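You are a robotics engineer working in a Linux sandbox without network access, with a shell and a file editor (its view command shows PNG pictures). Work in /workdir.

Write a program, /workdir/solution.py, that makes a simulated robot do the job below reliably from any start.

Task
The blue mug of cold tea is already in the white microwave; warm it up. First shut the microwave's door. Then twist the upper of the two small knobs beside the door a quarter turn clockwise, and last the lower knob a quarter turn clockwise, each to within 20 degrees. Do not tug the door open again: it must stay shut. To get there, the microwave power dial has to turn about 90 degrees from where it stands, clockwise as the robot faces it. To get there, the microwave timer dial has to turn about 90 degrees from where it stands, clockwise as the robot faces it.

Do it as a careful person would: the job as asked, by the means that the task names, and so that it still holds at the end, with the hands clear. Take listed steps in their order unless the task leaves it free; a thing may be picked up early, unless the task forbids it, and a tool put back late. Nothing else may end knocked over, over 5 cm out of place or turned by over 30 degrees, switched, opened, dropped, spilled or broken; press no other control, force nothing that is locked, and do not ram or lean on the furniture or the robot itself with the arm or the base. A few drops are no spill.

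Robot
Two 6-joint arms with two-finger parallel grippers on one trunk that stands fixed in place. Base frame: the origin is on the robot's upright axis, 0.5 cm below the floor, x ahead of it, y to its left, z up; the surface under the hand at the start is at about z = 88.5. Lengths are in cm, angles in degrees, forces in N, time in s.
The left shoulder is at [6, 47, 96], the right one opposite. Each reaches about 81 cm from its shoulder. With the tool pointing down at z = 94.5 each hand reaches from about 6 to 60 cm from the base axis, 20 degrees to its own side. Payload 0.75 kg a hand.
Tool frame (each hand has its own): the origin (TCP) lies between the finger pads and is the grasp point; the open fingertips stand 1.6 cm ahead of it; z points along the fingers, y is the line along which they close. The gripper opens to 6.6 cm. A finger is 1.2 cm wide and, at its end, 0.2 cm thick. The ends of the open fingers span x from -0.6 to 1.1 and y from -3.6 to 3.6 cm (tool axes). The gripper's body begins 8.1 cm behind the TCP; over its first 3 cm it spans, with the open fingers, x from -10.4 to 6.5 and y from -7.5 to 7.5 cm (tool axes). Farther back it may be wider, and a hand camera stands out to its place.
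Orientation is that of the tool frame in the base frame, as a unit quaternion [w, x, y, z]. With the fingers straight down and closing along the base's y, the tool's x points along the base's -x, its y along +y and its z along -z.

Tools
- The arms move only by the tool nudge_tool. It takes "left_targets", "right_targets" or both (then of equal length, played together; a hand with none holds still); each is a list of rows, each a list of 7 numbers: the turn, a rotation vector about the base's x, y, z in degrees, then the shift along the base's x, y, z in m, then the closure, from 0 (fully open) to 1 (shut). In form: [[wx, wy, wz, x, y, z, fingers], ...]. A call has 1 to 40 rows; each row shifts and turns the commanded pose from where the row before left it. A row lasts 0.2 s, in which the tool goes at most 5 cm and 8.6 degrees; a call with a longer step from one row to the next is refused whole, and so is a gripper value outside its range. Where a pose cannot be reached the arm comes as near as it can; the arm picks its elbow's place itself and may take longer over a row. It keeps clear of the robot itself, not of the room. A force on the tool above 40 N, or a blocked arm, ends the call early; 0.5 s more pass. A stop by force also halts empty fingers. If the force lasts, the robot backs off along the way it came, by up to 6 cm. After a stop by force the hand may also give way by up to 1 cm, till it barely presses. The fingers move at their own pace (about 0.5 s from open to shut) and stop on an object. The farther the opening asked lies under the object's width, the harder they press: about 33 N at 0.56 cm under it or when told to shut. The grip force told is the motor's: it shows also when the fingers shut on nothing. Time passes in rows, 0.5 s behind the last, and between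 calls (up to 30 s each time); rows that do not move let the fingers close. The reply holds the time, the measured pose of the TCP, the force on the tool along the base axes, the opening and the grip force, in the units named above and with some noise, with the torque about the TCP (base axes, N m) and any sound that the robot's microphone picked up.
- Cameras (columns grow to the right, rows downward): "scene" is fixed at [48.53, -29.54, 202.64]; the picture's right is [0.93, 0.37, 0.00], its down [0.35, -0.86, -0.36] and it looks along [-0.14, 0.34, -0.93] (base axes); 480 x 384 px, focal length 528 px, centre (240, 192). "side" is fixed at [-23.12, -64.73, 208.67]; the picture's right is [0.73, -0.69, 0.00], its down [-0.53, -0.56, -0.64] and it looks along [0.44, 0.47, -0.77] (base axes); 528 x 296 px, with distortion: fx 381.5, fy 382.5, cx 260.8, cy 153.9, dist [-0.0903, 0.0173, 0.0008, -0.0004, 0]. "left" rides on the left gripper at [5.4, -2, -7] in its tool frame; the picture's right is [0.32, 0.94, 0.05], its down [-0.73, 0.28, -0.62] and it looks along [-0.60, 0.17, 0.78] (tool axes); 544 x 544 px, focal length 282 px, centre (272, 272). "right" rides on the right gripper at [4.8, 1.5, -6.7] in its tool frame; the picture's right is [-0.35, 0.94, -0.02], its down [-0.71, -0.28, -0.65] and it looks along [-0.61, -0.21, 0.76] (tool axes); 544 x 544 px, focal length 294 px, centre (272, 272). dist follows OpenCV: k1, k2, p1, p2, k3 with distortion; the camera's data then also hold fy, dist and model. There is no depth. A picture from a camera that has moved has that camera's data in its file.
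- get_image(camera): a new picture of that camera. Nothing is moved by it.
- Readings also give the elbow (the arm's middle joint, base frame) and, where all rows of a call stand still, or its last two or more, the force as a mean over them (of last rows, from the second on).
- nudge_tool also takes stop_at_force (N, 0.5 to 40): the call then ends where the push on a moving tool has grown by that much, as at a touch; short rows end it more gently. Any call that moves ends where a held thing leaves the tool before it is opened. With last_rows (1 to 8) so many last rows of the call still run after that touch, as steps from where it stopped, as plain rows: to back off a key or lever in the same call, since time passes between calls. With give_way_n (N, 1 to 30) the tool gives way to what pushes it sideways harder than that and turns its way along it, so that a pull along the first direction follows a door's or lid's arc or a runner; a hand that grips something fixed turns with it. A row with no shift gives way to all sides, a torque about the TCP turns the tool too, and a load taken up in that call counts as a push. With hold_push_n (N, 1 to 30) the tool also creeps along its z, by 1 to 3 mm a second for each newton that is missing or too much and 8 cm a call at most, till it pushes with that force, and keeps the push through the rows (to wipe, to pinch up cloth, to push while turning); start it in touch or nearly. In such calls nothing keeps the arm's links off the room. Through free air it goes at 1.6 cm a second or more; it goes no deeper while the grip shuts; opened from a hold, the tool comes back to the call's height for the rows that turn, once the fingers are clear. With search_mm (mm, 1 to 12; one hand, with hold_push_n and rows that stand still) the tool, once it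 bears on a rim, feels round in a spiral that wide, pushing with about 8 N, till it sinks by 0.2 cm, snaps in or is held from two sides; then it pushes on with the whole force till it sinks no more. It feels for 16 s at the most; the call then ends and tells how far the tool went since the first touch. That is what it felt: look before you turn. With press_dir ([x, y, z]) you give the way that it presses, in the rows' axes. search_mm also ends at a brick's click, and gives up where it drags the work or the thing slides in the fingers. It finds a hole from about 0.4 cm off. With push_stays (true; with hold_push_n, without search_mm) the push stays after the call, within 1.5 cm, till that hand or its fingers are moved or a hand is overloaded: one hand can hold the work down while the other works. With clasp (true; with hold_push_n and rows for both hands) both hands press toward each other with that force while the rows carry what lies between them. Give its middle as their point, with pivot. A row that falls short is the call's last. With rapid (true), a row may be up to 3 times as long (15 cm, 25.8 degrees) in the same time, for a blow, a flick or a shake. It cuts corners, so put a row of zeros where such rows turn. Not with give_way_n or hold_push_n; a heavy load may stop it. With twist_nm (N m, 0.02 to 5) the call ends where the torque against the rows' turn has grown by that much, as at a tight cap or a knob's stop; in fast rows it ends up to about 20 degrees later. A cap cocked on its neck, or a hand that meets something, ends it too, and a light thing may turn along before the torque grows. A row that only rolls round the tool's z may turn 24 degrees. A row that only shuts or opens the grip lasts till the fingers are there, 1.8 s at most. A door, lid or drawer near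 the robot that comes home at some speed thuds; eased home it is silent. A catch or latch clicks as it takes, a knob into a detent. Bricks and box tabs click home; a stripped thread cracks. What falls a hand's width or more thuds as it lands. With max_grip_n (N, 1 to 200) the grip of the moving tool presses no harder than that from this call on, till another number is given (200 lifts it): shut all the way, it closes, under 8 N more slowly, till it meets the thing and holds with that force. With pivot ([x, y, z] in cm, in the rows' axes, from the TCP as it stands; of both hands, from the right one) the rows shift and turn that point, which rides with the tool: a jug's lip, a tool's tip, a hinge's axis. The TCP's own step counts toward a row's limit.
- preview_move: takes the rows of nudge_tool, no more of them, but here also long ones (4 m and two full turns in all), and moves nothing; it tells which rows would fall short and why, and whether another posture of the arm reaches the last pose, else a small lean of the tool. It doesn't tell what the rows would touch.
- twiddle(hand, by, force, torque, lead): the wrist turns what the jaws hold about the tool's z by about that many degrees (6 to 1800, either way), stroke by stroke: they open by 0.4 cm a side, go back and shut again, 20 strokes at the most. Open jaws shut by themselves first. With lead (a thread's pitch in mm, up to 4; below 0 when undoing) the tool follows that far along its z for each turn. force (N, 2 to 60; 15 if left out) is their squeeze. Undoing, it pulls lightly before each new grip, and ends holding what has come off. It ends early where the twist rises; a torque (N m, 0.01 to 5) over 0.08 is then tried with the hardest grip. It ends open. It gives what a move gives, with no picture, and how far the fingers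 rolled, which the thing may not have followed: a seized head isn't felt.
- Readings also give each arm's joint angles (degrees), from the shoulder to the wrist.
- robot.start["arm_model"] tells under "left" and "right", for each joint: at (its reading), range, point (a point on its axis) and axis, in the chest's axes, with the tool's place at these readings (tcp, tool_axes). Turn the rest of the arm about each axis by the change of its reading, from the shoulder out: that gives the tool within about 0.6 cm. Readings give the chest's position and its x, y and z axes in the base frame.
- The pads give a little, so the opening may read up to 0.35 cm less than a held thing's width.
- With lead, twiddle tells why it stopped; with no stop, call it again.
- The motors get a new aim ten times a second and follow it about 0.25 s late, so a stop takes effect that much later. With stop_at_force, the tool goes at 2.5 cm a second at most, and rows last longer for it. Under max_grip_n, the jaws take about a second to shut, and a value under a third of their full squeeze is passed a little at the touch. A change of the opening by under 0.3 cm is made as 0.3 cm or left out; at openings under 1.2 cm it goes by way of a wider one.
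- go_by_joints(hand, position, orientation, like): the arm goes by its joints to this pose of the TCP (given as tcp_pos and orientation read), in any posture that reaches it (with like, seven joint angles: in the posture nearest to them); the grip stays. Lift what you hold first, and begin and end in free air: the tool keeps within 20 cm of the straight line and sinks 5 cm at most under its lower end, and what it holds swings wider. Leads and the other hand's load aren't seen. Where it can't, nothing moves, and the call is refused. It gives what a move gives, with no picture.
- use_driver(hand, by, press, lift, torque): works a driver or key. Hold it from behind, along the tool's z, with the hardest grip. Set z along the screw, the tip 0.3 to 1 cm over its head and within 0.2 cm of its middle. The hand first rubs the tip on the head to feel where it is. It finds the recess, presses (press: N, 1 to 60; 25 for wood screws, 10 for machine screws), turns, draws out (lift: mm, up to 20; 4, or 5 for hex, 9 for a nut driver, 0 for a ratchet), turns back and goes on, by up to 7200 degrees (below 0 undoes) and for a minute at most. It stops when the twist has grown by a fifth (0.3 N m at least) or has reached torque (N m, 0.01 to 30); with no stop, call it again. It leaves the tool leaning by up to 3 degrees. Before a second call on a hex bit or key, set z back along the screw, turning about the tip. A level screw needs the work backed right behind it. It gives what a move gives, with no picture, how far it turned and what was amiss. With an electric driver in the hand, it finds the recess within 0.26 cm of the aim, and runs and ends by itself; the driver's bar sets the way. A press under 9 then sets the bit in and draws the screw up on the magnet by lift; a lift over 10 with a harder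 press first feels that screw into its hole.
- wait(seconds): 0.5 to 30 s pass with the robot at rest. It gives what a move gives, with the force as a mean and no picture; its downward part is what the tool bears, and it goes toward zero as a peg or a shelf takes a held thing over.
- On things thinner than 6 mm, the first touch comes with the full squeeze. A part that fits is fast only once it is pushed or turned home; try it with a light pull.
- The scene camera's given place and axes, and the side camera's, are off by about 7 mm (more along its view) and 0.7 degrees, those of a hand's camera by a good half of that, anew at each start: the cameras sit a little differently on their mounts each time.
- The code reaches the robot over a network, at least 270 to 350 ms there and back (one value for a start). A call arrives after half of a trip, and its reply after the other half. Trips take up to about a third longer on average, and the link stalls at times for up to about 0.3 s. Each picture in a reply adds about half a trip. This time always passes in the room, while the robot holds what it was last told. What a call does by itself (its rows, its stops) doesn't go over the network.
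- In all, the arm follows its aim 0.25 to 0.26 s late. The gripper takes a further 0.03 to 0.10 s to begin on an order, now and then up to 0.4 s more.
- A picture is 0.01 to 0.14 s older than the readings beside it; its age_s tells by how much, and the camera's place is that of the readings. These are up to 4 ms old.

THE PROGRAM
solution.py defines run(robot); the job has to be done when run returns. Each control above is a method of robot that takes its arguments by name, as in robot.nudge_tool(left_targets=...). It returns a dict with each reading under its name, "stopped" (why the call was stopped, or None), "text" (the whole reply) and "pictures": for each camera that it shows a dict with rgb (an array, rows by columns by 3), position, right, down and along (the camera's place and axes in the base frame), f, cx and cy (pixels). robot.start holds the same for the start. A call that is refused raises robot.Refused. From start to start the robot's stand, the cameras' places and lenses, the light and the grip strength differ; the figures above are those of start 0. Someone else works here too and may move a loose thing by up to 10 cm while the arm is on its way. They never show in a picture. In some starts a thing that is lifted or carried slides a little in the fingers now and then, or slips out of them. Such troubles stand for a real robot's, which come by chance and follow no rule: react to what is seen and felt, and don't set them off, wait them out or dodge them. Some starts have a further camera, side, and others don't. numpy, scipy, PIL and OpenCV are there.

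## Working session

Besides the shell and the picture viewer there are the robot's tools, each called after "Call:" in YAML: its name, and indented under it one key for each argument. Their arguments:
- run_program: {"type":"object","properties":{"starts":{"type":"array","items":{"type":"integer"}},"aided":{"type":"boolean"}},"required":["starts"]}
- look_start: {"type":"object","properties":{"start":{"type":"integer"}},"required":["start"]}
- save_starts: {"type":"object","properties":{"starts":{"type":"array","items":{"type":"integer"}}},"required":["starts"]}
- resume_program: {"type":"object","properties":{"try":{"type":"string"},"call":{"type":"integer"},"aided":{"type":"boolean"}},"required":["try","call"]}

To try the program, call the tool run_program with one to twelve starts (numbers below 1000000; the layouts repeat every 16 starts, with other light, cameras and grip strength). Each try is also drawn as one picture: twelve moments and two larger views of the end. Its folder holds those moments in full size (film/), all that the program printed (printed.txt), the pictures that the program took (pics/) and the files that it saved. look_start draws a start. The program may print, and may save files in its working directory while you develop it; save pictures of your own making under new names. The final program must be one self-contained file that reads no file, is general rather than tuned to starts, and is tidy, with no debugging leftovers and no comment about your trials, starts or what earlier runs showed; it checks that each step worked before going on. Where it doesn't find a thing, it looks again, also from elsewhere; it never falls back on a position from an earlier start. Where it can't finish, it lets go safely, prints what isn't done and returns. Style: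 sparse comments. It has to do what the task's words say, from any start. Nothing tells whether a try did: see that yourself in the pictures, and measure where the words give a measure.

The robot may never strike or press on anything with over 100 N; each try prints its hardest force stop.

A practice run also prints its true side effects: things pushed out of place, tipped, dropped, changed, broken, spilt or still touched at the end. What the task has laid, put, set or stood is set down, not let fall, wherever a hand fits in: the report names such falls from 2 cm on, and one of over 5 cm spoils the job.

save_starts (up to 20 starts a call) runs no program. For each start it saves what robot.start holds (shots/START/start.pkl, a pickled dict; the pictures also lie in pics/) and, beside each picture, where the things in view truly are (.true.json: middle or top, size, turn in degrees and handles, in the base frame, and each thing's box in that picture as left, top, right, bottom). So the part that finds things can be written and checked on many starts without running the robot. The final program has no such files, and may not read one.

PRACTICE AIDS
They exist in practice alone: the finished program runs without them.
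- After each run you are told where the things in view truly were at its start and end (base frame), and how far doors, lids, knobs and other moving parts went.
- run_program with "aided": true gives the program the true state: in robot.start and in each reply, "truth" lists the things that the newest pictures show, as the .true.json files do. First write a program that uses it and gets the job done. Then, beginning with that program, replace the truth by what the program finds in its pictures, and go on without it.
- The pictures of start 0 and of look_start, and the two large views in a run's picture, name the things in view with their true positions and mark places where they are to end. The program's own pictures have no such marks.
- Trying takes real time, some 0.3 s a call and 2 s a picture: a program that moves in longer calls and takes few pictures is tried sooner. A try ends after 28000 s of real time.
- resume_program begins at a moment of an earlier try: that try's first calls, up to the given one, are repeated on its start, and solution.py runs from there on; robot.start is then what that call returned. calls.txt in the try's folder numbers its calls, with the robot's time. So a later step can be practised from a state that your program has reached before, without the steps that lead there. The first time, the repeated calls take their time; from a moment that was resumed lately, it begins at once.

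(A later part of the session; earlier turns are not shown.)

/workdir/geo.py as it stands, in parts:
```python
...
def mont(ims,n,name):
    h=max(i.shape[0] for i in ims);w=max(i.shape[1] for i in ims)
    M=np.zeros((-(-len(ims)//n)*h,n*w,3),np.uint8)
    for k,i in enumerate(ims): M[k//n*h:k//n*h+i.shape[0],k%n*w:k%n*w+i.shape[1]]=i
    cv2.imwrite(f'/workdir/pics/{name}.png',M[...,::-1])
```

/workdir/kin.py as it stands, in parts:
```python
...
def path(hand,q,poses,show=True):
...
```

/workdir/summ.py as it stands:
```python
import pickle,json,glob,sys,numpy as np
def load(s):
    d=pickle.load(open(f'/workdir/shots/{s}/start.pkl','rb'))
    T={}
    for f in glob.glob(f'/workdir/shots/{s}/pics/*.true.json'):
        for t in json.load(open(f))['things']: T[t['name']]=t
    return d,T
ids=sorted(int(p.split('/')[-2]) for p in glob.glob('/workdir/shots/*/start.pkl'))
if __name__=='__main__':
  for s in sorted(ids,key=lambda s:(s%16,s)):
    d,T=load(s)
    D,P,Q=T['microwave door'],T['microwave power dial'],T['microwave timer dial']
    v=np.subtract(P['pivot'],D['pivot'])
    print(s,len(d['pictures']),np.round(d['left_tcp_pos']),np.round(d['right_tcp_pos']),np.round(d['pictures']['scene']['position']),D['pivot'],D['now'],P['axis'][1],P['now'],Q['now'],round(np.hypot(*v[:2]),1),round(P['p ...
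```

View /workdir/pics/a.png

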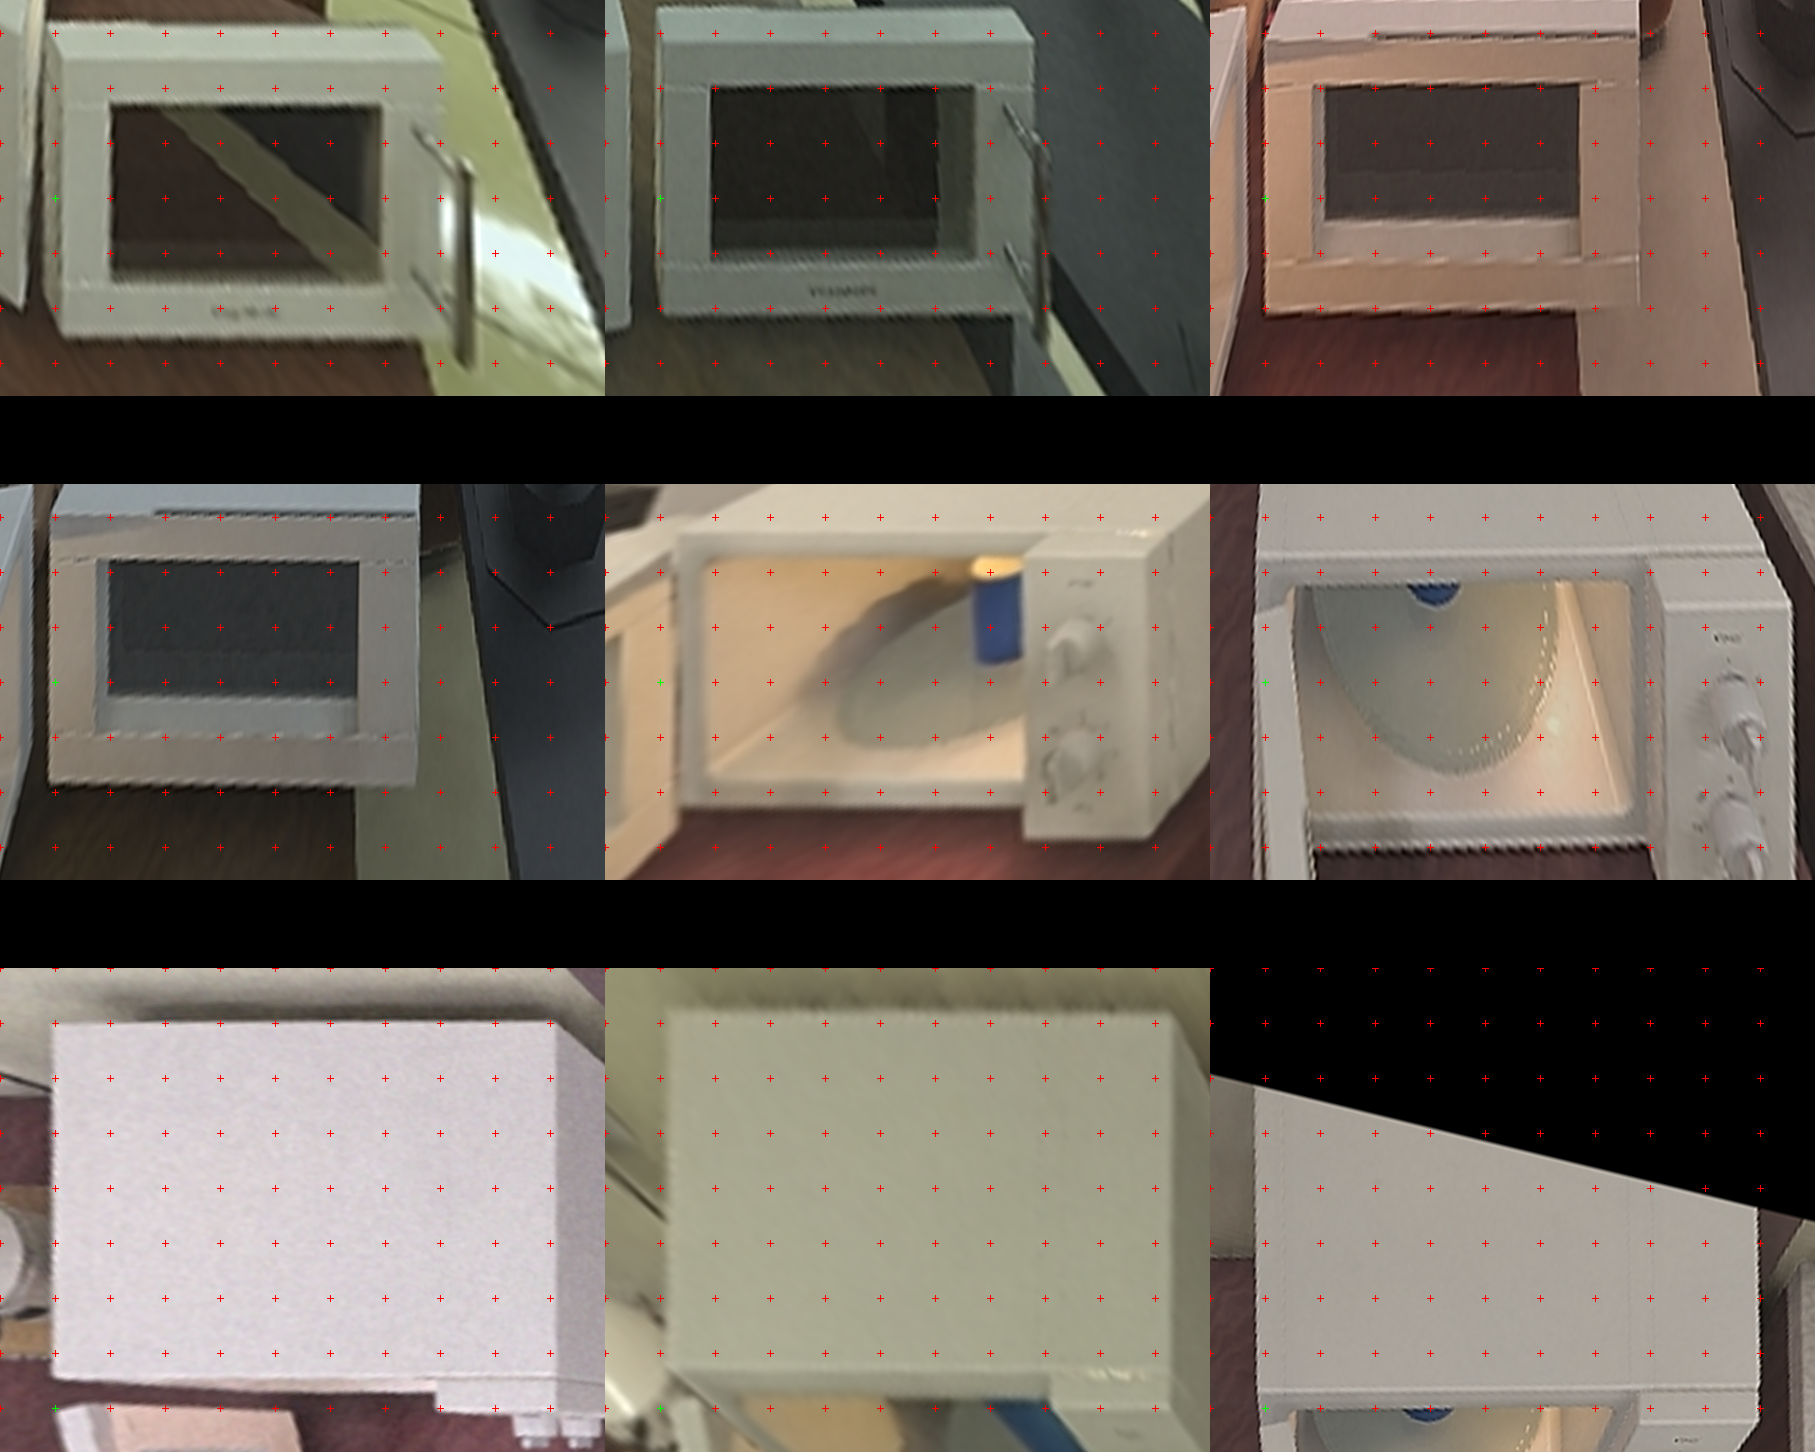

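```bash
cd /workdir; cat > explore_base.py <<'E'
import pickle
import numpy as np
from scipy.spatial.transform import Rotation as Rot

LOG=[]
def Rz(a): return Rot.from_euler('z',a,degrees=True).as_matrix()
def aim(az,dip,roll=0):
    return Rot.from_euler('ZYX',[az,dip,roll],degrees=True).as_matrix()@np.array([[0,0,1.],[0,1,0],[-1,0,0]])
class Arm:
    def __init__(s,robot,hand):
        s.robot,s.hand=robot,hand;s.read(robot.start);s.cp,s.cR=s.p.copy(),s.R.copy();s.g=1-robot.start[hand+'_opening']/6.6
    def read(s,r):
        s.r=r;s.p=np.array(r[s.hand+'_tcp_pos']);w,x,y,z=r[s.hand+'_orientation'];s.R=Rot.from_quat([x,y,z,w]).as_matrix()
    def go(s,poses,g=None,step=3.,turn=7.,hold=0,**kw):
        if g is not None: s.g=g
        rows=[];p0,R0=s.cp,s.cR
        for p,R in poses:
            d=np.array(p)-p0;w=Rot.from_matrix(R@R0.T).as_rotvec(degrees=True)
            n=max(1,int(np.ceil(max(np.linalg.norm(d)/step,np.linalg.norm(w)/turn))))
            rows+=[[*(w/n),*(d/n/100),s.g]]*n;p0,R0=np.array(p,float),R
        rows+=[[0]*6+[s.g]]*hold
        for i in range(0,len(rows),40):
            r=s.robot.nudge_tool(**{s.hand+'_targets':[list(map(float,x)) for x in rows[i:i+40]]},**kw);s.read(r);LOG.append(r)
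            if r['stopped']: break
        s.cp,s.cR=p0,R0
        h=s.hand
        print(len(LOG)-1,h,r['t'],'p',s.p,'err',(s.p-p0).round(2),Rot.from_matrix(s.R@R0.T).as_rotvec(degrees=True).round(1),'F',r[h+'_wrist_force'],r[h+'_ft_torque'],'o',r[h+'_opening'],r[h+'_gripper_force'],'q',np.round(r[h+'_joint angles']).astype(int),r['stopped'],{k:v for k,v in r.items() if k not in s.robot.start and k!='text'})
        if r['stopped']: s.cp,s.cR=s.p.copy(),s.R.copy()
        return r
def snap(robot,c):
    r=robot.get_image(camera=c);LOG.append(r);print(len(LOG)-1,'pic',c,[(t['name'],t['now']) for t in r.get('truth',[]) if 'microwave' in t['name']]);return r
def where(robot):
    T={t['name']:t for t in robot.start['truth']}
    D,P=T['microwave door'],T['microwave power dial'];v=np.subtract(P['pivot'],D['pivot'])
    return np.array(D['pivot']),np.degrees(np.arctan2(v[0],-v[1])),D['now']
def run(robot):
    try: main(robot)
    finally: pickle.dump(LOG,open('log.pkl','wb'))
E
cat explore_base.py - > solution.py <<'E'
def main(robot):
    o,yaw,th=where(robot);M=Rz(yaw)
    L,R=Arm(robot,'left'),Arm(robot,'right')
    r=R.go([([27,-22,124],aim(50,60))]);print(r['text'],list(r['pictures']))
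    R.go([([33,-12,122],aim(52,0)),([36,-14,118],aim(15,10))])
    r=snap(robot,'right');print(r['text'],list(r))
    R.go([([34,-18,120],aim(15,45))]);snap(robot,'right')
    def pose(a,gap=0):
        return o+Rz(yaw-a)@[-gap,-26,10]-1.6*aim(yaw-10-.55*a,25+.2*a)[:,2],aim(yaw-10-.55*a,25+.2*a)
    p,Rr=pose(th,9)
    L.go([([L.p[0],L.p[1],127],L.R),([p[0],p[1],127],Rr)],g=1);snap(robot,'left')
    L.go([(p,Rr)]);snap(robot,'left');snap(robot,'scene')
    L.go([pose(th,0)]+[pose(a) for a in np.arange(th-4,45,-4)],step=2);snap(robot,'scene');snap(robot,'left')
    L.go([pose(a) for a in np.arange(42,9,-4)],step=2);snap(robot,'scene');snap(robot,'left')
    for a in (5,2,0,-1,-2,-3,-4,-6,-8):
        r=L.go([pose(max(a,0),min(a,0)*.45)],step=.5);snap(robot,'scene')
        if r['stopped'] or 'click' in r['text']: print(r['text']);break
    snap(robot,'left')
    L.go([pose(0,12)]);snap(robot,'left')
    L.go([([33,35,125],aim(-20,50))]);snap(robot,'left');snap(robot,'scene');snap(robot,'right')
    for X,Z,dip,roll,g in[(-22,10,35,0,0),(-14,8,25,0,0),(-10,6,10,0,0),(-7,5.95,0,0,0),(-7,5.95,0,0,.5),(-7,5.95,0,0,1),(-7,5.95,0,45,.5),(-7,5.95,0,90,.5),(-7,-3.75,0,0,.5),(-10,-3.75,0,0,0),(-10,0,20,0,0)]:
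        R.go([(o+M@[X,-40.15,Z],aim(yaw,dip,roll))],g=g,hold=2);snap(robot,'right')
    snap(robot,'scene');snap(robot,'side')
E
```

```text
(no output)
```

Call:
run_program:
  starts: [0]
  aided: true

```text
start 0: the program ran to its end; ended at 75 s after 65 calls; force stops 0; side effects: none; picture: runs/003_start0/film.png
truly, at the start (base frame, cm): microwave door middle [46.0, 28.8, 103.8], turned to 86.7 degrees (shut 0.0, open 100.0); microwave power dial middle [60.3, -9.5, 109.2], turned to 0.0 degrees (shut 0.0, open 180.0); microwave timer dial middle [60.3, -9.5, 99.5], turned to -0.0 degrees (shut 0.0, open 300.0); muslin tea bundle middle [38.8, -49.4, 89.8]; tea mug middle [33.4, -62.0, 93.3], turned -164.0 degrees; muslin tea bundle middle [39.0, -42.4, 89.8]; herb brewer nozzle needle middle [60.9, -60.2, 103.5], slid to -0.0 (shut 0.0, open 0.3); bar jug middle [45.9, -81.7, 95.8], turned -64.0 degrees; herb brewer brew key middle [66.3, -66.4, 104.5], slid to -0.0 (shut 0.0, open 0.3)
truly, at the end (base frame, cm): microwave door middle [53.4, 16.4, 103.8], turned to 37.1 degrees (shut 0.0, open 100.0); microwave power dial middle [60.3, -9.5, 109.2], turned to 0.0 degrees (shut 0.0, open 180.0); microwave timer dial middle [60.3, -9.5, 99.5], turned to -0.0 degrees (shut 0.0, open 300.0); microwave turntable middle [80.4, 11.9, 94.6], turned to 0.0 degrees (shut 0.0, open 90.0); blue mug middle [82.2, 11.8, 99.7], turned -2.0 degrees; muslin tea bundle middle [39.0, -42.4, 89.8]; muslin tea bundle middle [38.8, -49.4, 89.8]
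truly, parts that move: microwave door turns from 0 (shut) to 100 (open) degrees: 86.7 at the start, 27.9 to 86.7 on the way, 37.1 at the end; microwave power dial turns from 0 (shut) to 180 (open) degrees: 0 at the start, 0 to 0 on the way, 0 at the end; microwave timer dial turns from 0 (shut) to 300 (open) degrees: -0 at the start, -0 to -0 on the way, -0 at the end; herb brewer nozzle needle slides from 0 (shut) to 3 (open) mm: -0 at the start, -0 to -0 on the way, -0 at the end; herb brewer brew key slides from 0 (shut) to 3 (open) mm: -0 at the start, -0 to -0 on the way, -0 at the end; aroma diffuser power switch turns from -28 (shut) to 28 (open) degrees: -28 at the start, -28 to -28 on the way, -28 at the end; microwave turntable turns from 0 (shut) to 90 (open) degrees: 0 at the start, 0 to 0 on the way, 0 at the end
.69  -9.32 108.45] err [-0.01 -0.06 -0.7 ] [-1.3  0.6 -0.3] F [-8.8, -14.0, -0.5] [-0.02, 0.07, 0.23] o 3.29 0.0 q [ 53  30   0  81  77 -58 -22] None {'left_mean force': [5.25, -3.35, 1.74], 'right_mean force': [-9.97, -14.47, -0.31], "right joints allow a turn about the tool's z of": [190.0, -150.0]}
54 pic right [('microwave door', 37.1), ('microwave power dial', 0.0), ('microwave timer dial', -0.0), ('microwave turntable', 0.0)]
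55 right 65.1 p [ 54.72  -9.36 108.38] err [ 0.02 -0.1  -0.77] [-1.   0.9 -0.8] F [-9.4, -14.7, 0.8] [0.09, 0.24, 0.24] o 3.29 0.1 q [ 53  30   0  80  78 -58  22] None {'left_mean force': [5.25, -3.43, 2.03], 'right_mean force': [-9.68, -14.46, 0.06], "right joints allow a turn about the tool's z of": [150.0, -190.0]}
56 pic right [('microwave door', 37.1), ('microwave power dial', 0.0), ('microwave timer dial', -0.0), ('microwave turntable', 0.0)]
57 right 69.4 p [54.66 -9.13 99.11] err [-0.04  0.13 -0.34] [-0.2 -0.2  0.1] F [0.8, 1.5, 5.5] [0.09, 0.3, 0.13] o 3.29 0.1 q [ 53  38   0  86  69 -62 -51] None {'left_mean force': [5.23, -3.57, 1.82], 'right_mean force': [1.6, 2.13, 4.63], "right joints allow a turn about the tool's z of": [220.0, -120.0]}
58 pic right [('microwave door', 37.1), ('microwave power dial', 0.0), ('microwave timer dial', -0.0), ('microwave turntable', 0.0)]
59 right 71.5 p [51.79 -9.15 96.95] err [ 0.08 -0.   -2.5 ] [-2.3  1.2  0.1] F [10.3, 14.6, -7.6] [-0.06, 0.17, 0.34] o 6.59 0.0 q [ 56  38   0  91  70 -65 -49] None {'left_mean force': [5.06, -3.04, 1.84], 'right_mean force': [11.08, 14.19, -7.5], "right joints allow a turn about the tool's z of": [220.0, -120.0]}
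60 pic right [('microwave door', 37.1), ('microwave power dial', 0.0), ('microwave timer dial', -0.0), ('microwave turntable', 0.0)]
61 right 73.8 p [ 51.57  -9.04 100.34] err [-0.14  0.11 -2.86] [-2.6  1.2  0. ] F [-1.4, -0.9, -8.2] [-0.14, -0.14, -0.2] o 6.59 0.1 q [ 55  29   0  84 100 -54 -79] None {'left_mean force': [4.98, -3.21, 1.93], 'right_mean force': [-1.06, -0.07, -7.39], "right joints allow a turn about the tool's z of": [250.0, -90.0]}
62 pic right [('microwave door', 37.1), ('microwave power dial', 0.0), ('microwave timer dial', -0.0), ('microwave turntable', 0.0)]
63 pic scene [('microwave door', 37.1), ('microwave power dial', 0.0), ('microwave timer dial', -0.0), ('microwave turntable', 0.0)]
64 pic side [('microwave door', 37.1), ('microwave power dial', 0.0), ('microwave timer dial', -0.0), ('microwave turntable', 0.0)]
```

```bash
cd /workdir; ls runs/003_start0 runs/003_start0/pics | head -30; sed -e "s/{'left_mean.*//; s/, ('microwave power.*//; s/{\"\(left\|right\) joints.*//" runs/003_start0/printed.txt | cut -c1-260
```

```text
runs/003_start0:
calls.txt
film
film.png
log.pkl
pics
printed.txt
solution.py

runs/003_start0/pics:
000_left.json
000_left.png
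000_right.json
000_right.png
000_scene.json
000_scene.png
000_side.json
000_side.png
004_right.json
004_right.png
006_right.json
006_right.png
008_left.json
008_left.png
011_left.json
011_left.png
012_scene.json
012_scene.png
014_scene.json
014_scene.png
0 right 2.5 p [ 27.01 -22.36 123.59] err [ 0.01 -0.36 -0.41] [-0.5  0.5 -0.3] F [-4.8, -8.3, -12.1] [-0.2, 0.28, 0.01] o 6.59 0.0 q [ 49 -18   0  79   0  90   0] None 
t: 2.5
left_tcp_pos: [30.0, 46.95, 115.75]
left_orientation: [-0.004, -0.001, 1.0, -0.002]
left_wrist_force: [2.1, -1.4, 0.4]
left_ft_torque: [0.11, -0.1, 0.07]
left_opening: 6.59
left_gripper_force: 0.0
left_joint angles: [0.0, -19.3, 0.0, 91.0, 0.2, 108.9, 0.1]
left_elbow: [1.71, 47.0, 126.29]
right_tcp_pos: [27.01, -22.36, 123.59]
right_orientation: [0.229, -0.406, 0.878, 0.107]
right_wrist_force: [-4.8, -8.3, -12.1]
right_ft_torque: [-0.2, 0.28, 0.01]
right_opening: 6.59
right_gripper_force: 0.0
right_joint angles: [49.4, -17.9, 0.0, 78.7, 0.2, 90.0, -0.2]
right_elbow: [3.69, -49.7, 126.41]
right joints allow a turn about the tool's z of: [170.0, -170.0]
chest position: [0.01, -0.0, 95.99]
chest axes: [[1.0, 0.0, 0.0], [0.0, 1.0, 0.0], [0.0, 0.0, 1.0]] []
1 right 6.7 p [ 35.95 -14.12 117.63] err [-0.05 -0.12 -0.37] [-0.5 -0.2  0.3] F [-3.2, -10.9, -5.4] [-0.01, -0.07, 0.24] o 6.59 0.0 q [ 68 -11   0 111  94 -52 -85] None 
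2 pic right [('microwave door', 86.7)
taken ['stopped', 'text', 'taken', 'truth', 'pictures']
3 right 9.0 p [ 33.78 -17.94 119.75] err [-0.22  0.06 -0.25] [-0.3 -0.6  0.1] F [-6.6, -9.6, -11.5] [0.12, -0.17, 0.08] o 6.59 0.1 q [  61  -11    0   88  147  -72 -133] None 
4 pic right [('microwave door', 86.7)
5 left 11.1 p [ 29.98  47.   123.96] err [-6.45  6.9  -3.04] [24.6 43.1 56.3] F [-10.6, -0.9, -17.3] [0.1, -0.41, 0.1] o 0.0 25.8 q [  0 -12   0  67   0 125   0] None {'left hand out of reach, approached as far as the arm can': 'row 4 (row 4: joint 5 at its en
6 pic left [('microwave door', 86.7)
7 left 13.4 p [ 30.16  47.12 110.86] err [-6.27  7.02 -3.42] [25.1 44.  56.3] F [11.2, 0.6, 8.7] [0.05, 0.36, 0.05] o 0.0 25.5 q [  0 -21   0 102   0 100   0] None 
8 pic left [('microwave door', 86.7)
9 pic scene [('microwave door', 86.7)
10 left 18.2 p [ 35.68  21.42 110.67] err [-6.9   7.12 -3.43] [ 1.5 54.3 52.7] F [-10.3, 10.2, -7.1] [0.18, 0.37, -0.05] o 0.0 25.2 q [41  2  0 79  0 92 63] None 
11 pic scene [('microwave door', 63.0)
12 pic left [('microwave door', 63.0)
13 left 22.0 p [ 48.96  12.56 110.3 ] err [-7.41  6.95 -3.63] [-22.6  53.3  46.7] F [-5.0, 4.5, -2.3] [-0.32, -0.24, -0.14] o 0.0 25.8 q [ 41  44   0  14  -6 109  79] None {'left hand out of reach, approached as far as the arm can': 'row 10 (row 10: the arm is
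14 pic scene [('microwave door', 27.9)
15 pic left [('microwave door', 27.9)
16 left 24.3 p [ 49.24  12.67 109.77] err [-9.34  7.5  -4.13] [-23.8  53.7  44.9] F [0.4, -0.6, 1.7] [0.19, 0.33, -0.02] o 0.0 25.5 q [ 41  45   0  13  -6 109  79] None {'left hand out of reach, approached as far as the arm can': 'row 2 (row 2: the arm is stre
17 pic scene [('microwave door', 27.9)
18 left 26.0 p [ 49.65  12.53 108.71] err [-10.27   7.53  -5.18] [-24.1  53.9  43.7] F [-2.3, 1.8, -5.3] [-0.28, -0.25, -0.1] o 0.0 25.8 q [ 40  45   0  15  -6 108  79] None {'left hand out of reach, approached as far as the arm can': 'row 2 (row 2: the arm is
19 pic scene [('microwave door', 27.9)
20 left 27.5 p [ 49.78  12.65 108.67] err [-11.03   7.73  -5.21] [-24.8  54.   42.8] F [-1.6, 1.2, -3.1] [-0.11, -0.06, 0.02] o 0.0 25.5 q [ 40  45   0  14  -6 108  79] None {'left hand out of reach, approached as far as the arm can': 'row 1 (row 1: the arm is
21 pic scene [('microwave door', 27.9)
22 left 29.0 p [ 49.79  12.86 109.75] err [-11.47   7.95  -4.13] [-26.1  53.1  42.5] F [-5.9, 5.2, -1.2] [-0.3, -0.2, -0.09] o 0.0 25.6 q [ 40  44   0  14  -7 108  80] None 
23 pic scene [('microwave door', 27.9)
24 left 30.5 p [ 49.98  12.91 109.48] err [-11.73   8.02  -4.4 ] [-26.   53.   42.7] F [-5.7, 4.4, -1.1] [-0.27, -0.25, -0.08] o 0.0 25.9 q [ 40  45   0  13  -7 108  80] None {'left hand out of reach, approached as far as the arm can': 'row 1 (row 1: the arm i
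25 pic scene [('microwave door', 27.9)
26 left 32.0 p [ 50.3   12.75 108.06] err [-11.86   7.88  -5.82] [-24.7  53.7  43.3] F [3.3, -4.9, -1.6] [0.18, 0.2, 0.08] o 0.0 26.0 q [ 40  47   0  12  -7 108  79] None {'left hand out of reach, approached as far as the arm can': 'row 1 (row 1: the arm is st
27 pic scene [('microwave door', 28.1)
28 left 33.6 p [ 50.41  12.98 108.94] err [-12.2    8.12  -4.94] [-25.9  53.1  42.8] F [-4.9, 3.7, -3.0] [-0.19, -0.36, 0.03] o 0.0 25.7 q [ 40  45   0  14  -6 107  79] None 
29 pic scene [('microwave door', 28.1)
30 left 35.1 p [ 50.38  13.04 109.15] err [-13.13   8.22  -4.73] [-26.1  53.   42.6] F [-4.7, 3.1, -2.0] [-0.19, -0.37, 0.05] o 0.0 25.6 q [ 40  45   0  14  -6 107  79] None {'left hand out of reach, approached as far as the arm can': 'row 1 (row 1: the arm is
31 pic scene [('microwave door', 28.1)
32 left 36.6 p [ 50.42  13.08 109.19] err [-13.99   8.29  -4.69] [-26.2  53.1  42.6] F [-4.9, 4.4, -1.5] [-0.17, -0.4, 0.04] o 0.0 25.8 q [ 40  45   0  14  -6 107  79] None {'left hand out of reach, approached as far as the arm can': 'row 1 (row 1: the arm is 
33 pic scene [('microwave door', 28.1)
34 pic left [('microwave door', 28.1)
35 left 39.7 p [ 34.97  13.59 108.72] err [-13.85   8.22  -5.16] [-25.1  53.3  43.2] F [10.9, -15.6, 9.0] [0.25, 0.36, 0.04] o 0.0 25.7 q [53  9  0 74 -9 86 95] None 
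36 pic left [('microwave door', 37.1)
37 left 43.4 p [ 20.74  41.01 119.72] err [-12.26   6.01  -5.28] [-1.  47.6 54.4] F [4.1, -3.2, -0.7] [-0.22, -0.38, -0.02] o 0.0 26.0 q [ 20 -26   0  88   2 125  57] None {'left hand out of reach, approached as far as the arm can': 'row 12 (row 12: joint 5 at
38 pic left [('microwave door', 37.1)
39 pic scene [('microwave door', 37.1)
40 pic right [('microwave door', 37.1)
41 right 47.1 p [ 39.7   -8.87 112.5 ] err [-0.01 -0.17 -0.7 ] [-0.9 -0.   0.1] F [-5.5, -16.5, -7.2] [0.19, 0.05, 0.26] o 6.59 0.0 q [  66   13    0   77  127  -73 -104] None 
42 pic right [('microwave door', 37.1)
43 right 49.4 p [ 47.44  -9.13 110.96] err [-0.27 -0.13 -0.24] [-0.4 -0.2 -0. ] F [-3.0, -2.2, 2.1] [-0.02, -0.05, -0.13] o 6.59 0.0 q [ 59  19   0  77 115 -61 -97] None 
44 pic right [('microwave door', 37.1)
45 right 51.7 p [ 51.41  -9.17 108.99] err [-0.3  -0.02 -0.21] [-0.4 -0.2  0.1] F [-0.4, 1.6, 4.7] [-0.02, 0.02, -0.27] o 6.59 0.0 q [ 56  24   0  83  91 -57 -77] None 
46 pic right [('microwave door', 37.1)
47 right 53.8 p [ 54.47  -9.35 108.39] err [-0.23 -0.09 -0.76] [-1.   0.5  0.5] F [-9.8, -12.7, 0.6] [0.03, 0.25, 0.22] o 6.59 0.0 q [ 53  29   0  82  76 -57 -66] None 
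48 pic right [('microwave door', 37.1)
49 right 55.9 p [ 54.52  -9.38 108.4 ] err [-0.18 -0.12 -0.75] [-1.   0.3  0.2] F [-9.4, -14.3, 0.1] [-0.05, 0.14, 0.35] o 3.29 0.1 q [ 53  29   0  82  76 -58 -66] None 
50 pic right [('microwave door', 37.1)
51 right 58.0 p [ 54.52  -9.38 108.4 ] err [-0.18 -0.12 -0.75] [-1.   0.3  0.2] F [-5.1, -6.0, 1.3] [-0.07, -0.16, -0.18] o 0.0 25.8 q [ 53  29   0  82  76 -58 -66] None 
52 pic right [('microwave door', 37.1)
53 right 62.0 p [ 54.69  -9.32 108.45] err [-0.01 -0.06 -0.7 ] [-1.3  0.6 -0.3] F [-8.8, -14.0, -0.5] [-0.02, 0.07, 0.23] o 3.29 0.0 q [ 53  30   0  81  77 -58 -22] None 
54 pic right [('microwave door', 37.1)
55 right 65.1 p [ 54.72  -9.36 108.38] err [ 0.02 -0.1  -0.77] [-1.   0.9 -0.8] F [-9.4, -14.7, 0.8] [0.09, 0.24, 0.24] o 3.29 0.1 q [ 53  30   0  80  78 -58  22] None 
56 pic right [('microwave door', 37.1)
57 right 69.4 p [54.66 -9.13 99.11] err [-0.04  0.13 -0.34] [-0.2 -0.2  0.1] F [0.8, 1.5, 5.5] [0.09, 0.3, 0.13] o 3.29 0.1 q [ 53  38   0  86  69 -62 -51] None 
58 pic right [('microwave door', 37.1)
59 right 71.5 p [51.79 -9.15 96.95] err [ 0.08 -0.   -2.5 ] [-2.3  1.2  0.1] F [10.3, 14.6, -7.6] [-0.06, 0.17, 0.34] o 6.59 0.0 q [ 56  38   0  91  70 -65 -49] None 
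60 pic right [('microwave door', 37.1)
61 right 73.8 p [ 51.57  -9.04 100.34] err [-0.14  0.11 -2.86] [-2.6  1.2  0. ] F [-1.4, -0.9, -8.2] [-0.14, -0.14, -0.2] o 6.59 0.1 q [ 55  29   0  84 100 -54 -79] None 
62 pic right [('microwave door', 37.1)
63 pic scene [('microwave door', 37.1)
64 pic side [('microwave door', 37.1)
```

View /workdir/runs/003_start0/film.png

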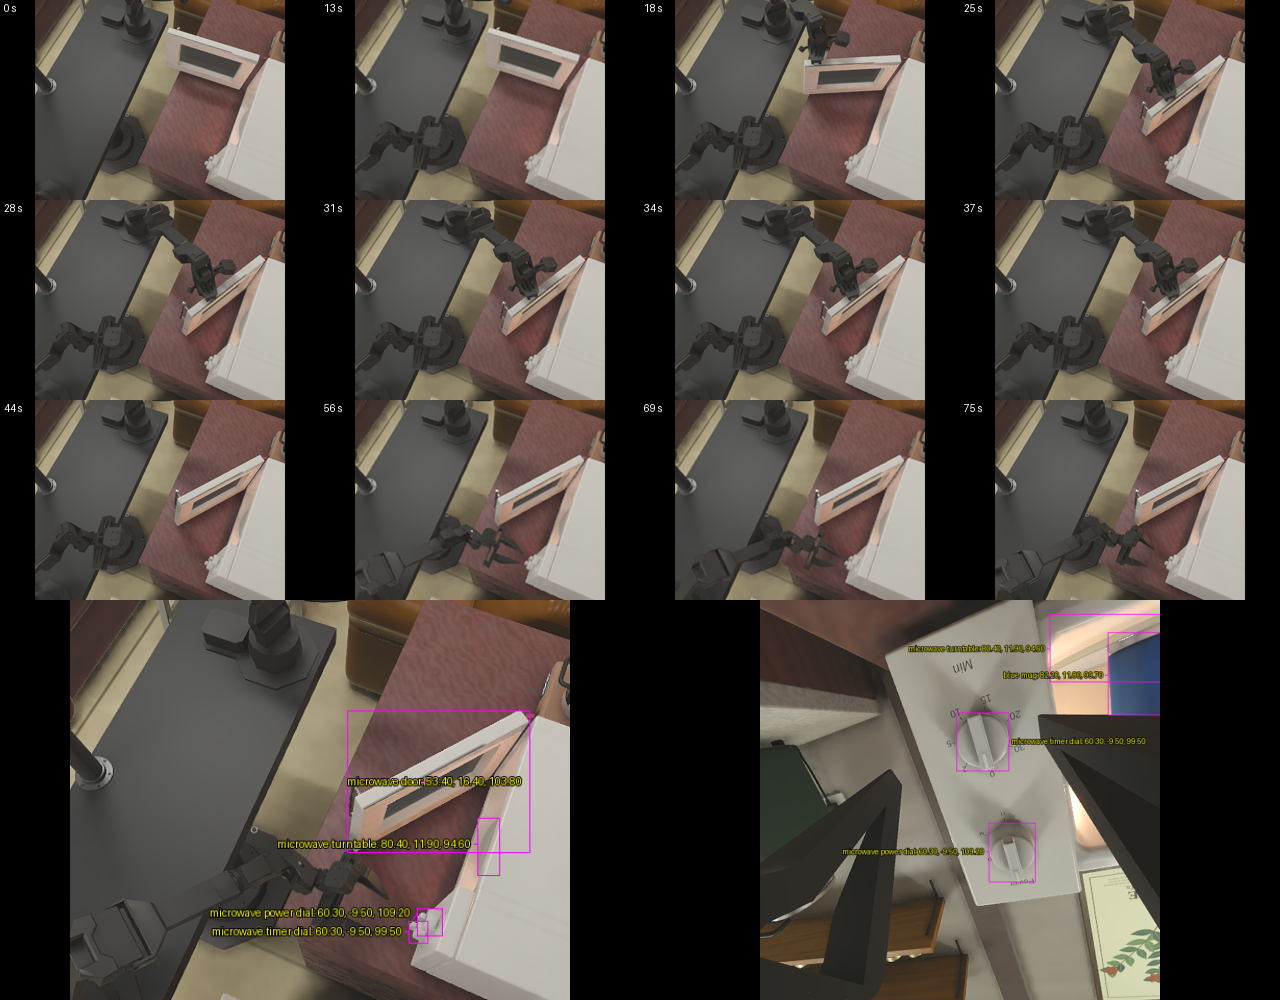

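```bash
cd /workdir; python3 - <<'E'
from geo import *
L=pickle.load(open('runs/003_start0/log.pkl','rb'))
print([v for k,v in L[5].items() if 'reach' in k]); print([v for k,v in L[13].items() if 'reach' in k])
mont([L[i]['pictures']['right']['rgb'][::-1,::-1] for i in (2,4,42,44,46,48,50,52,54,56,58,60)],4,'a')
E
```

```text
['row 4 (row 4: joint 5 at its end (1 is at the shoulder); short by 3.2 cm and 0.0 degrees)']
['row 10 (row 10: the arm is stretched; short by 1.1 cm and 1.0 degrees)']
```

View /workdir/pics/a.png

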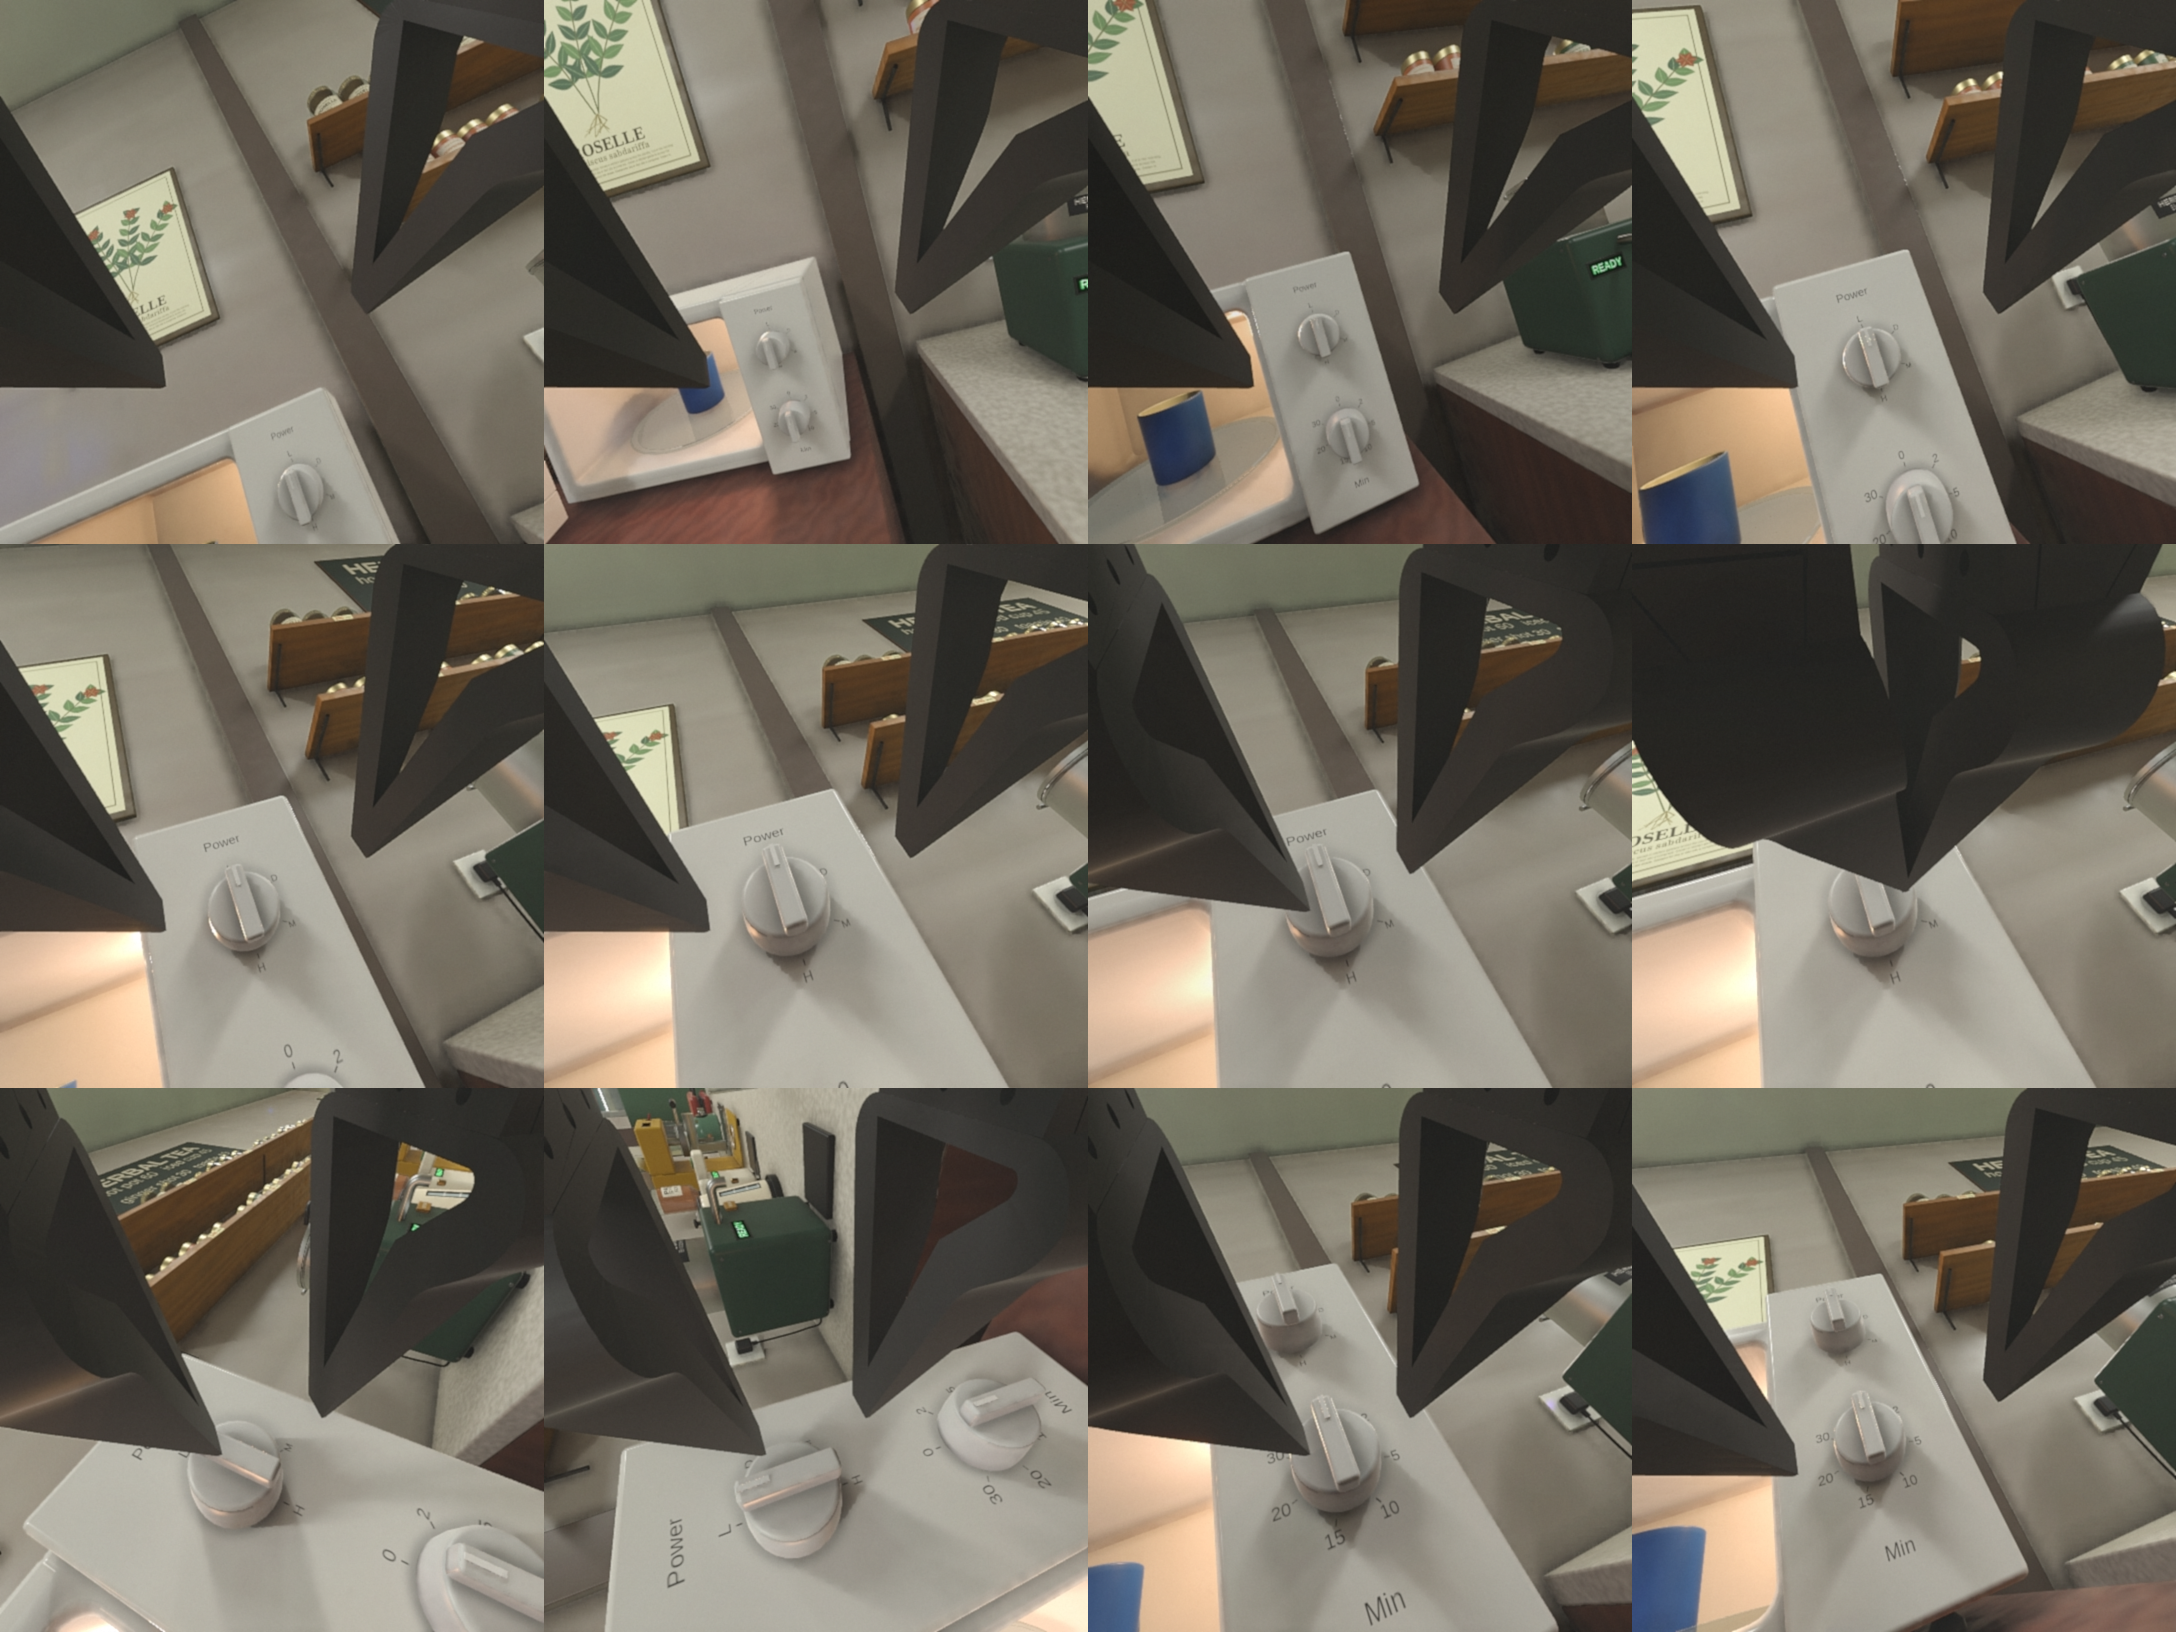

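```bash
cd /workdir; python3 - <<'E'
s=open('explore_base.py').read()
s=s.replace("s.cp,s.cR=p0,R0\n        h=s.hand","s.cp,s.cR=p0,R0\n        h=s.hand;r['_cmd']=(h,p0,R0)")
s=s.replace("if k not in s.robot.start and k!='text'}","if k not in s.robot.start and k not in('text','_cmd') and 'mean' not in k and 'allow' not in k}")
s=s.replace("[(t['name'],t['now']) for","[t['now'] for")
open('explore_base.py','w').write(s)
E
cat explore_base.py - > solution.py <<'E'
def main(robot):
    o,yaw,th=where(robot);M=Rz(yaw);LOG.append(robot.start)
    L,R=Arm(robot,'left'),Arm(robot,'right')
    R.go([([27,-22,124],aim(50,55))])
    def pose(a,gap=0):
        return o+Rz(yaw-a)@[-gap,-26,10.7]-1.6*aim(yaw-12-.55*a,20+.2*a)[:,2],aim(yaw-12-.55*a,20+.2*a)
    p,Rr=pose(th,9)
    L.go([([L.p[0]+2,L.p[1],128],aim(0,55)),([p[0],p[1],128],Rr)],g=1)
    L.go([(p,Rr)]);snap(robot,'left')
    L.go([pose(th,0)]+[pose(a) for a in np.arange(th-4,37,-4)],step=2);snap(robot,'scene')
    L.go([pose(a) for a in np.arange(34,9,-4)],step=2);snap(robot,'scene');snap(robot,'left')
    for a in (5,2,0,-1,-2,-3,-4,-6,-8,-10,-12):
        r=L.go([pose(max(a,0),min(a,0)*.45)],step=.5);snap(robot,'scene')
        if r['stopped'] or 'click' in r['text']: break
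    snap(robot,'left')
    L.go([pose(0,12)]);snap(robot,'left')
    L.go([([33,35,125],aim(-20,50))]);snap(robot,'scene')
    R.go([([33,-12,122],aim(52,0)),([36,-14,118],aim(15,10))])
    for X,Z,dip,roll,g in[(-22,10,35,0,0),(-14,8,25,0,0),(-7,5.95,0,0,0),(-7,5.95,0,0,.5),(-7,5.95,0,90,.5),(-7,-3.75,0,0,.5)]:
        R.go([(o+M@[X,-40.15,Z],aim(yaw,dip,roll))],g=g,hold=2);snap(robot,'right')
    for X,Y,Z,az,dip,roll in[(-14,0,3,0,0,0),(-12,0,3,0,0,0),(-10,0,3,0,0,0),(-9,0,3,0,0,0),(-8.5,0,3,0,0,0),(-8.3,0,3,0,0,0),(-9,0,3,0,0,0),(-10,0,3,0,0,0),(-12,0,3,0,0,0),(-12,2,3,0,0,10),(-12,2,5,0,6,10),(-12,0,5,6,6,0),(-12,0,2,6,0,0),(-12,0,1,0,0,0),(-9,0,1,0,0,0)]:
        R.go([(o+M@[X,-40.15+Y,Z],aim(yaw+az,dip,roll))],step=1)
E
python3 - <<'E'
from kin import *
from summ import *
for s in (0,1,7,8,14):
    d,T=load(s);p=d['left_tcp_pos']
    path('left',d['left_joint angles'],[([p[0]+2,p[1],128],aim(0,55))])
for s in (0,14,6):
    d,T=load(s)
    path('right',d['right_joint angles'],[([27,-22,124],aim(50,55))])
E
```

```text
[ 32.  47. 128.] [  0. -28.   0.  78.  -0.  94.   0.] 0.0 pitch 94.0 108.0 elb [ -3.  47. 125.] wr [ 21.  47. 144.]
[ 27.3  14.4 128. ] [ 73.  12.   0.  36. -37. 115.  52.] 0.0 pitch 115.0 120.0 elb [  9.  36. 124.] wr [ 16.  14. 144.]
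[ 32.5  18.2 128. ] [ 62.   7.   0.  43. -32. 109.  46.] 0.0 pitch 109.0 120.0 elb [ 10.  39. 125.] wr [ 21.  18. 144.]
[ 28.3  12.2 128. ] [ 73.  24.   0.  16. -40. 122.  45.] 0.0 pitch 122.0 126.0 elb [ 11.  30. 121.] wr [ 17.  12. 144.]
[ 27.2  66.  128. ] [-63. -16.   0.  70.  32. 106. -48.] 0.0 pitch 106.0 113.0 elb [  5.  45. 126.] wr [ 16.  66. 144.]
[ 27 -22 124] [ 50. -21.   0.  83.   0.  83.  -0.] 0.0 pitch 83.0 108.0 elb [  3. -51. 126.] wr [ 20. -31. 140.]
[ 27 -22 124] [ 50. -21.   0.  83.   0.  83.  -0.] 0.0 pitch 83.0 120.0 elb [  3. -51. 126.] wr [ 20. -31. 140.]
[ 27 -22 124] [ 50. -21.   0.  83.   0.  83.  -0.] 0.0 pitch 83.0 118.0 elb [  3. -51. 126.] wr [ 20. -31. 140.]
```

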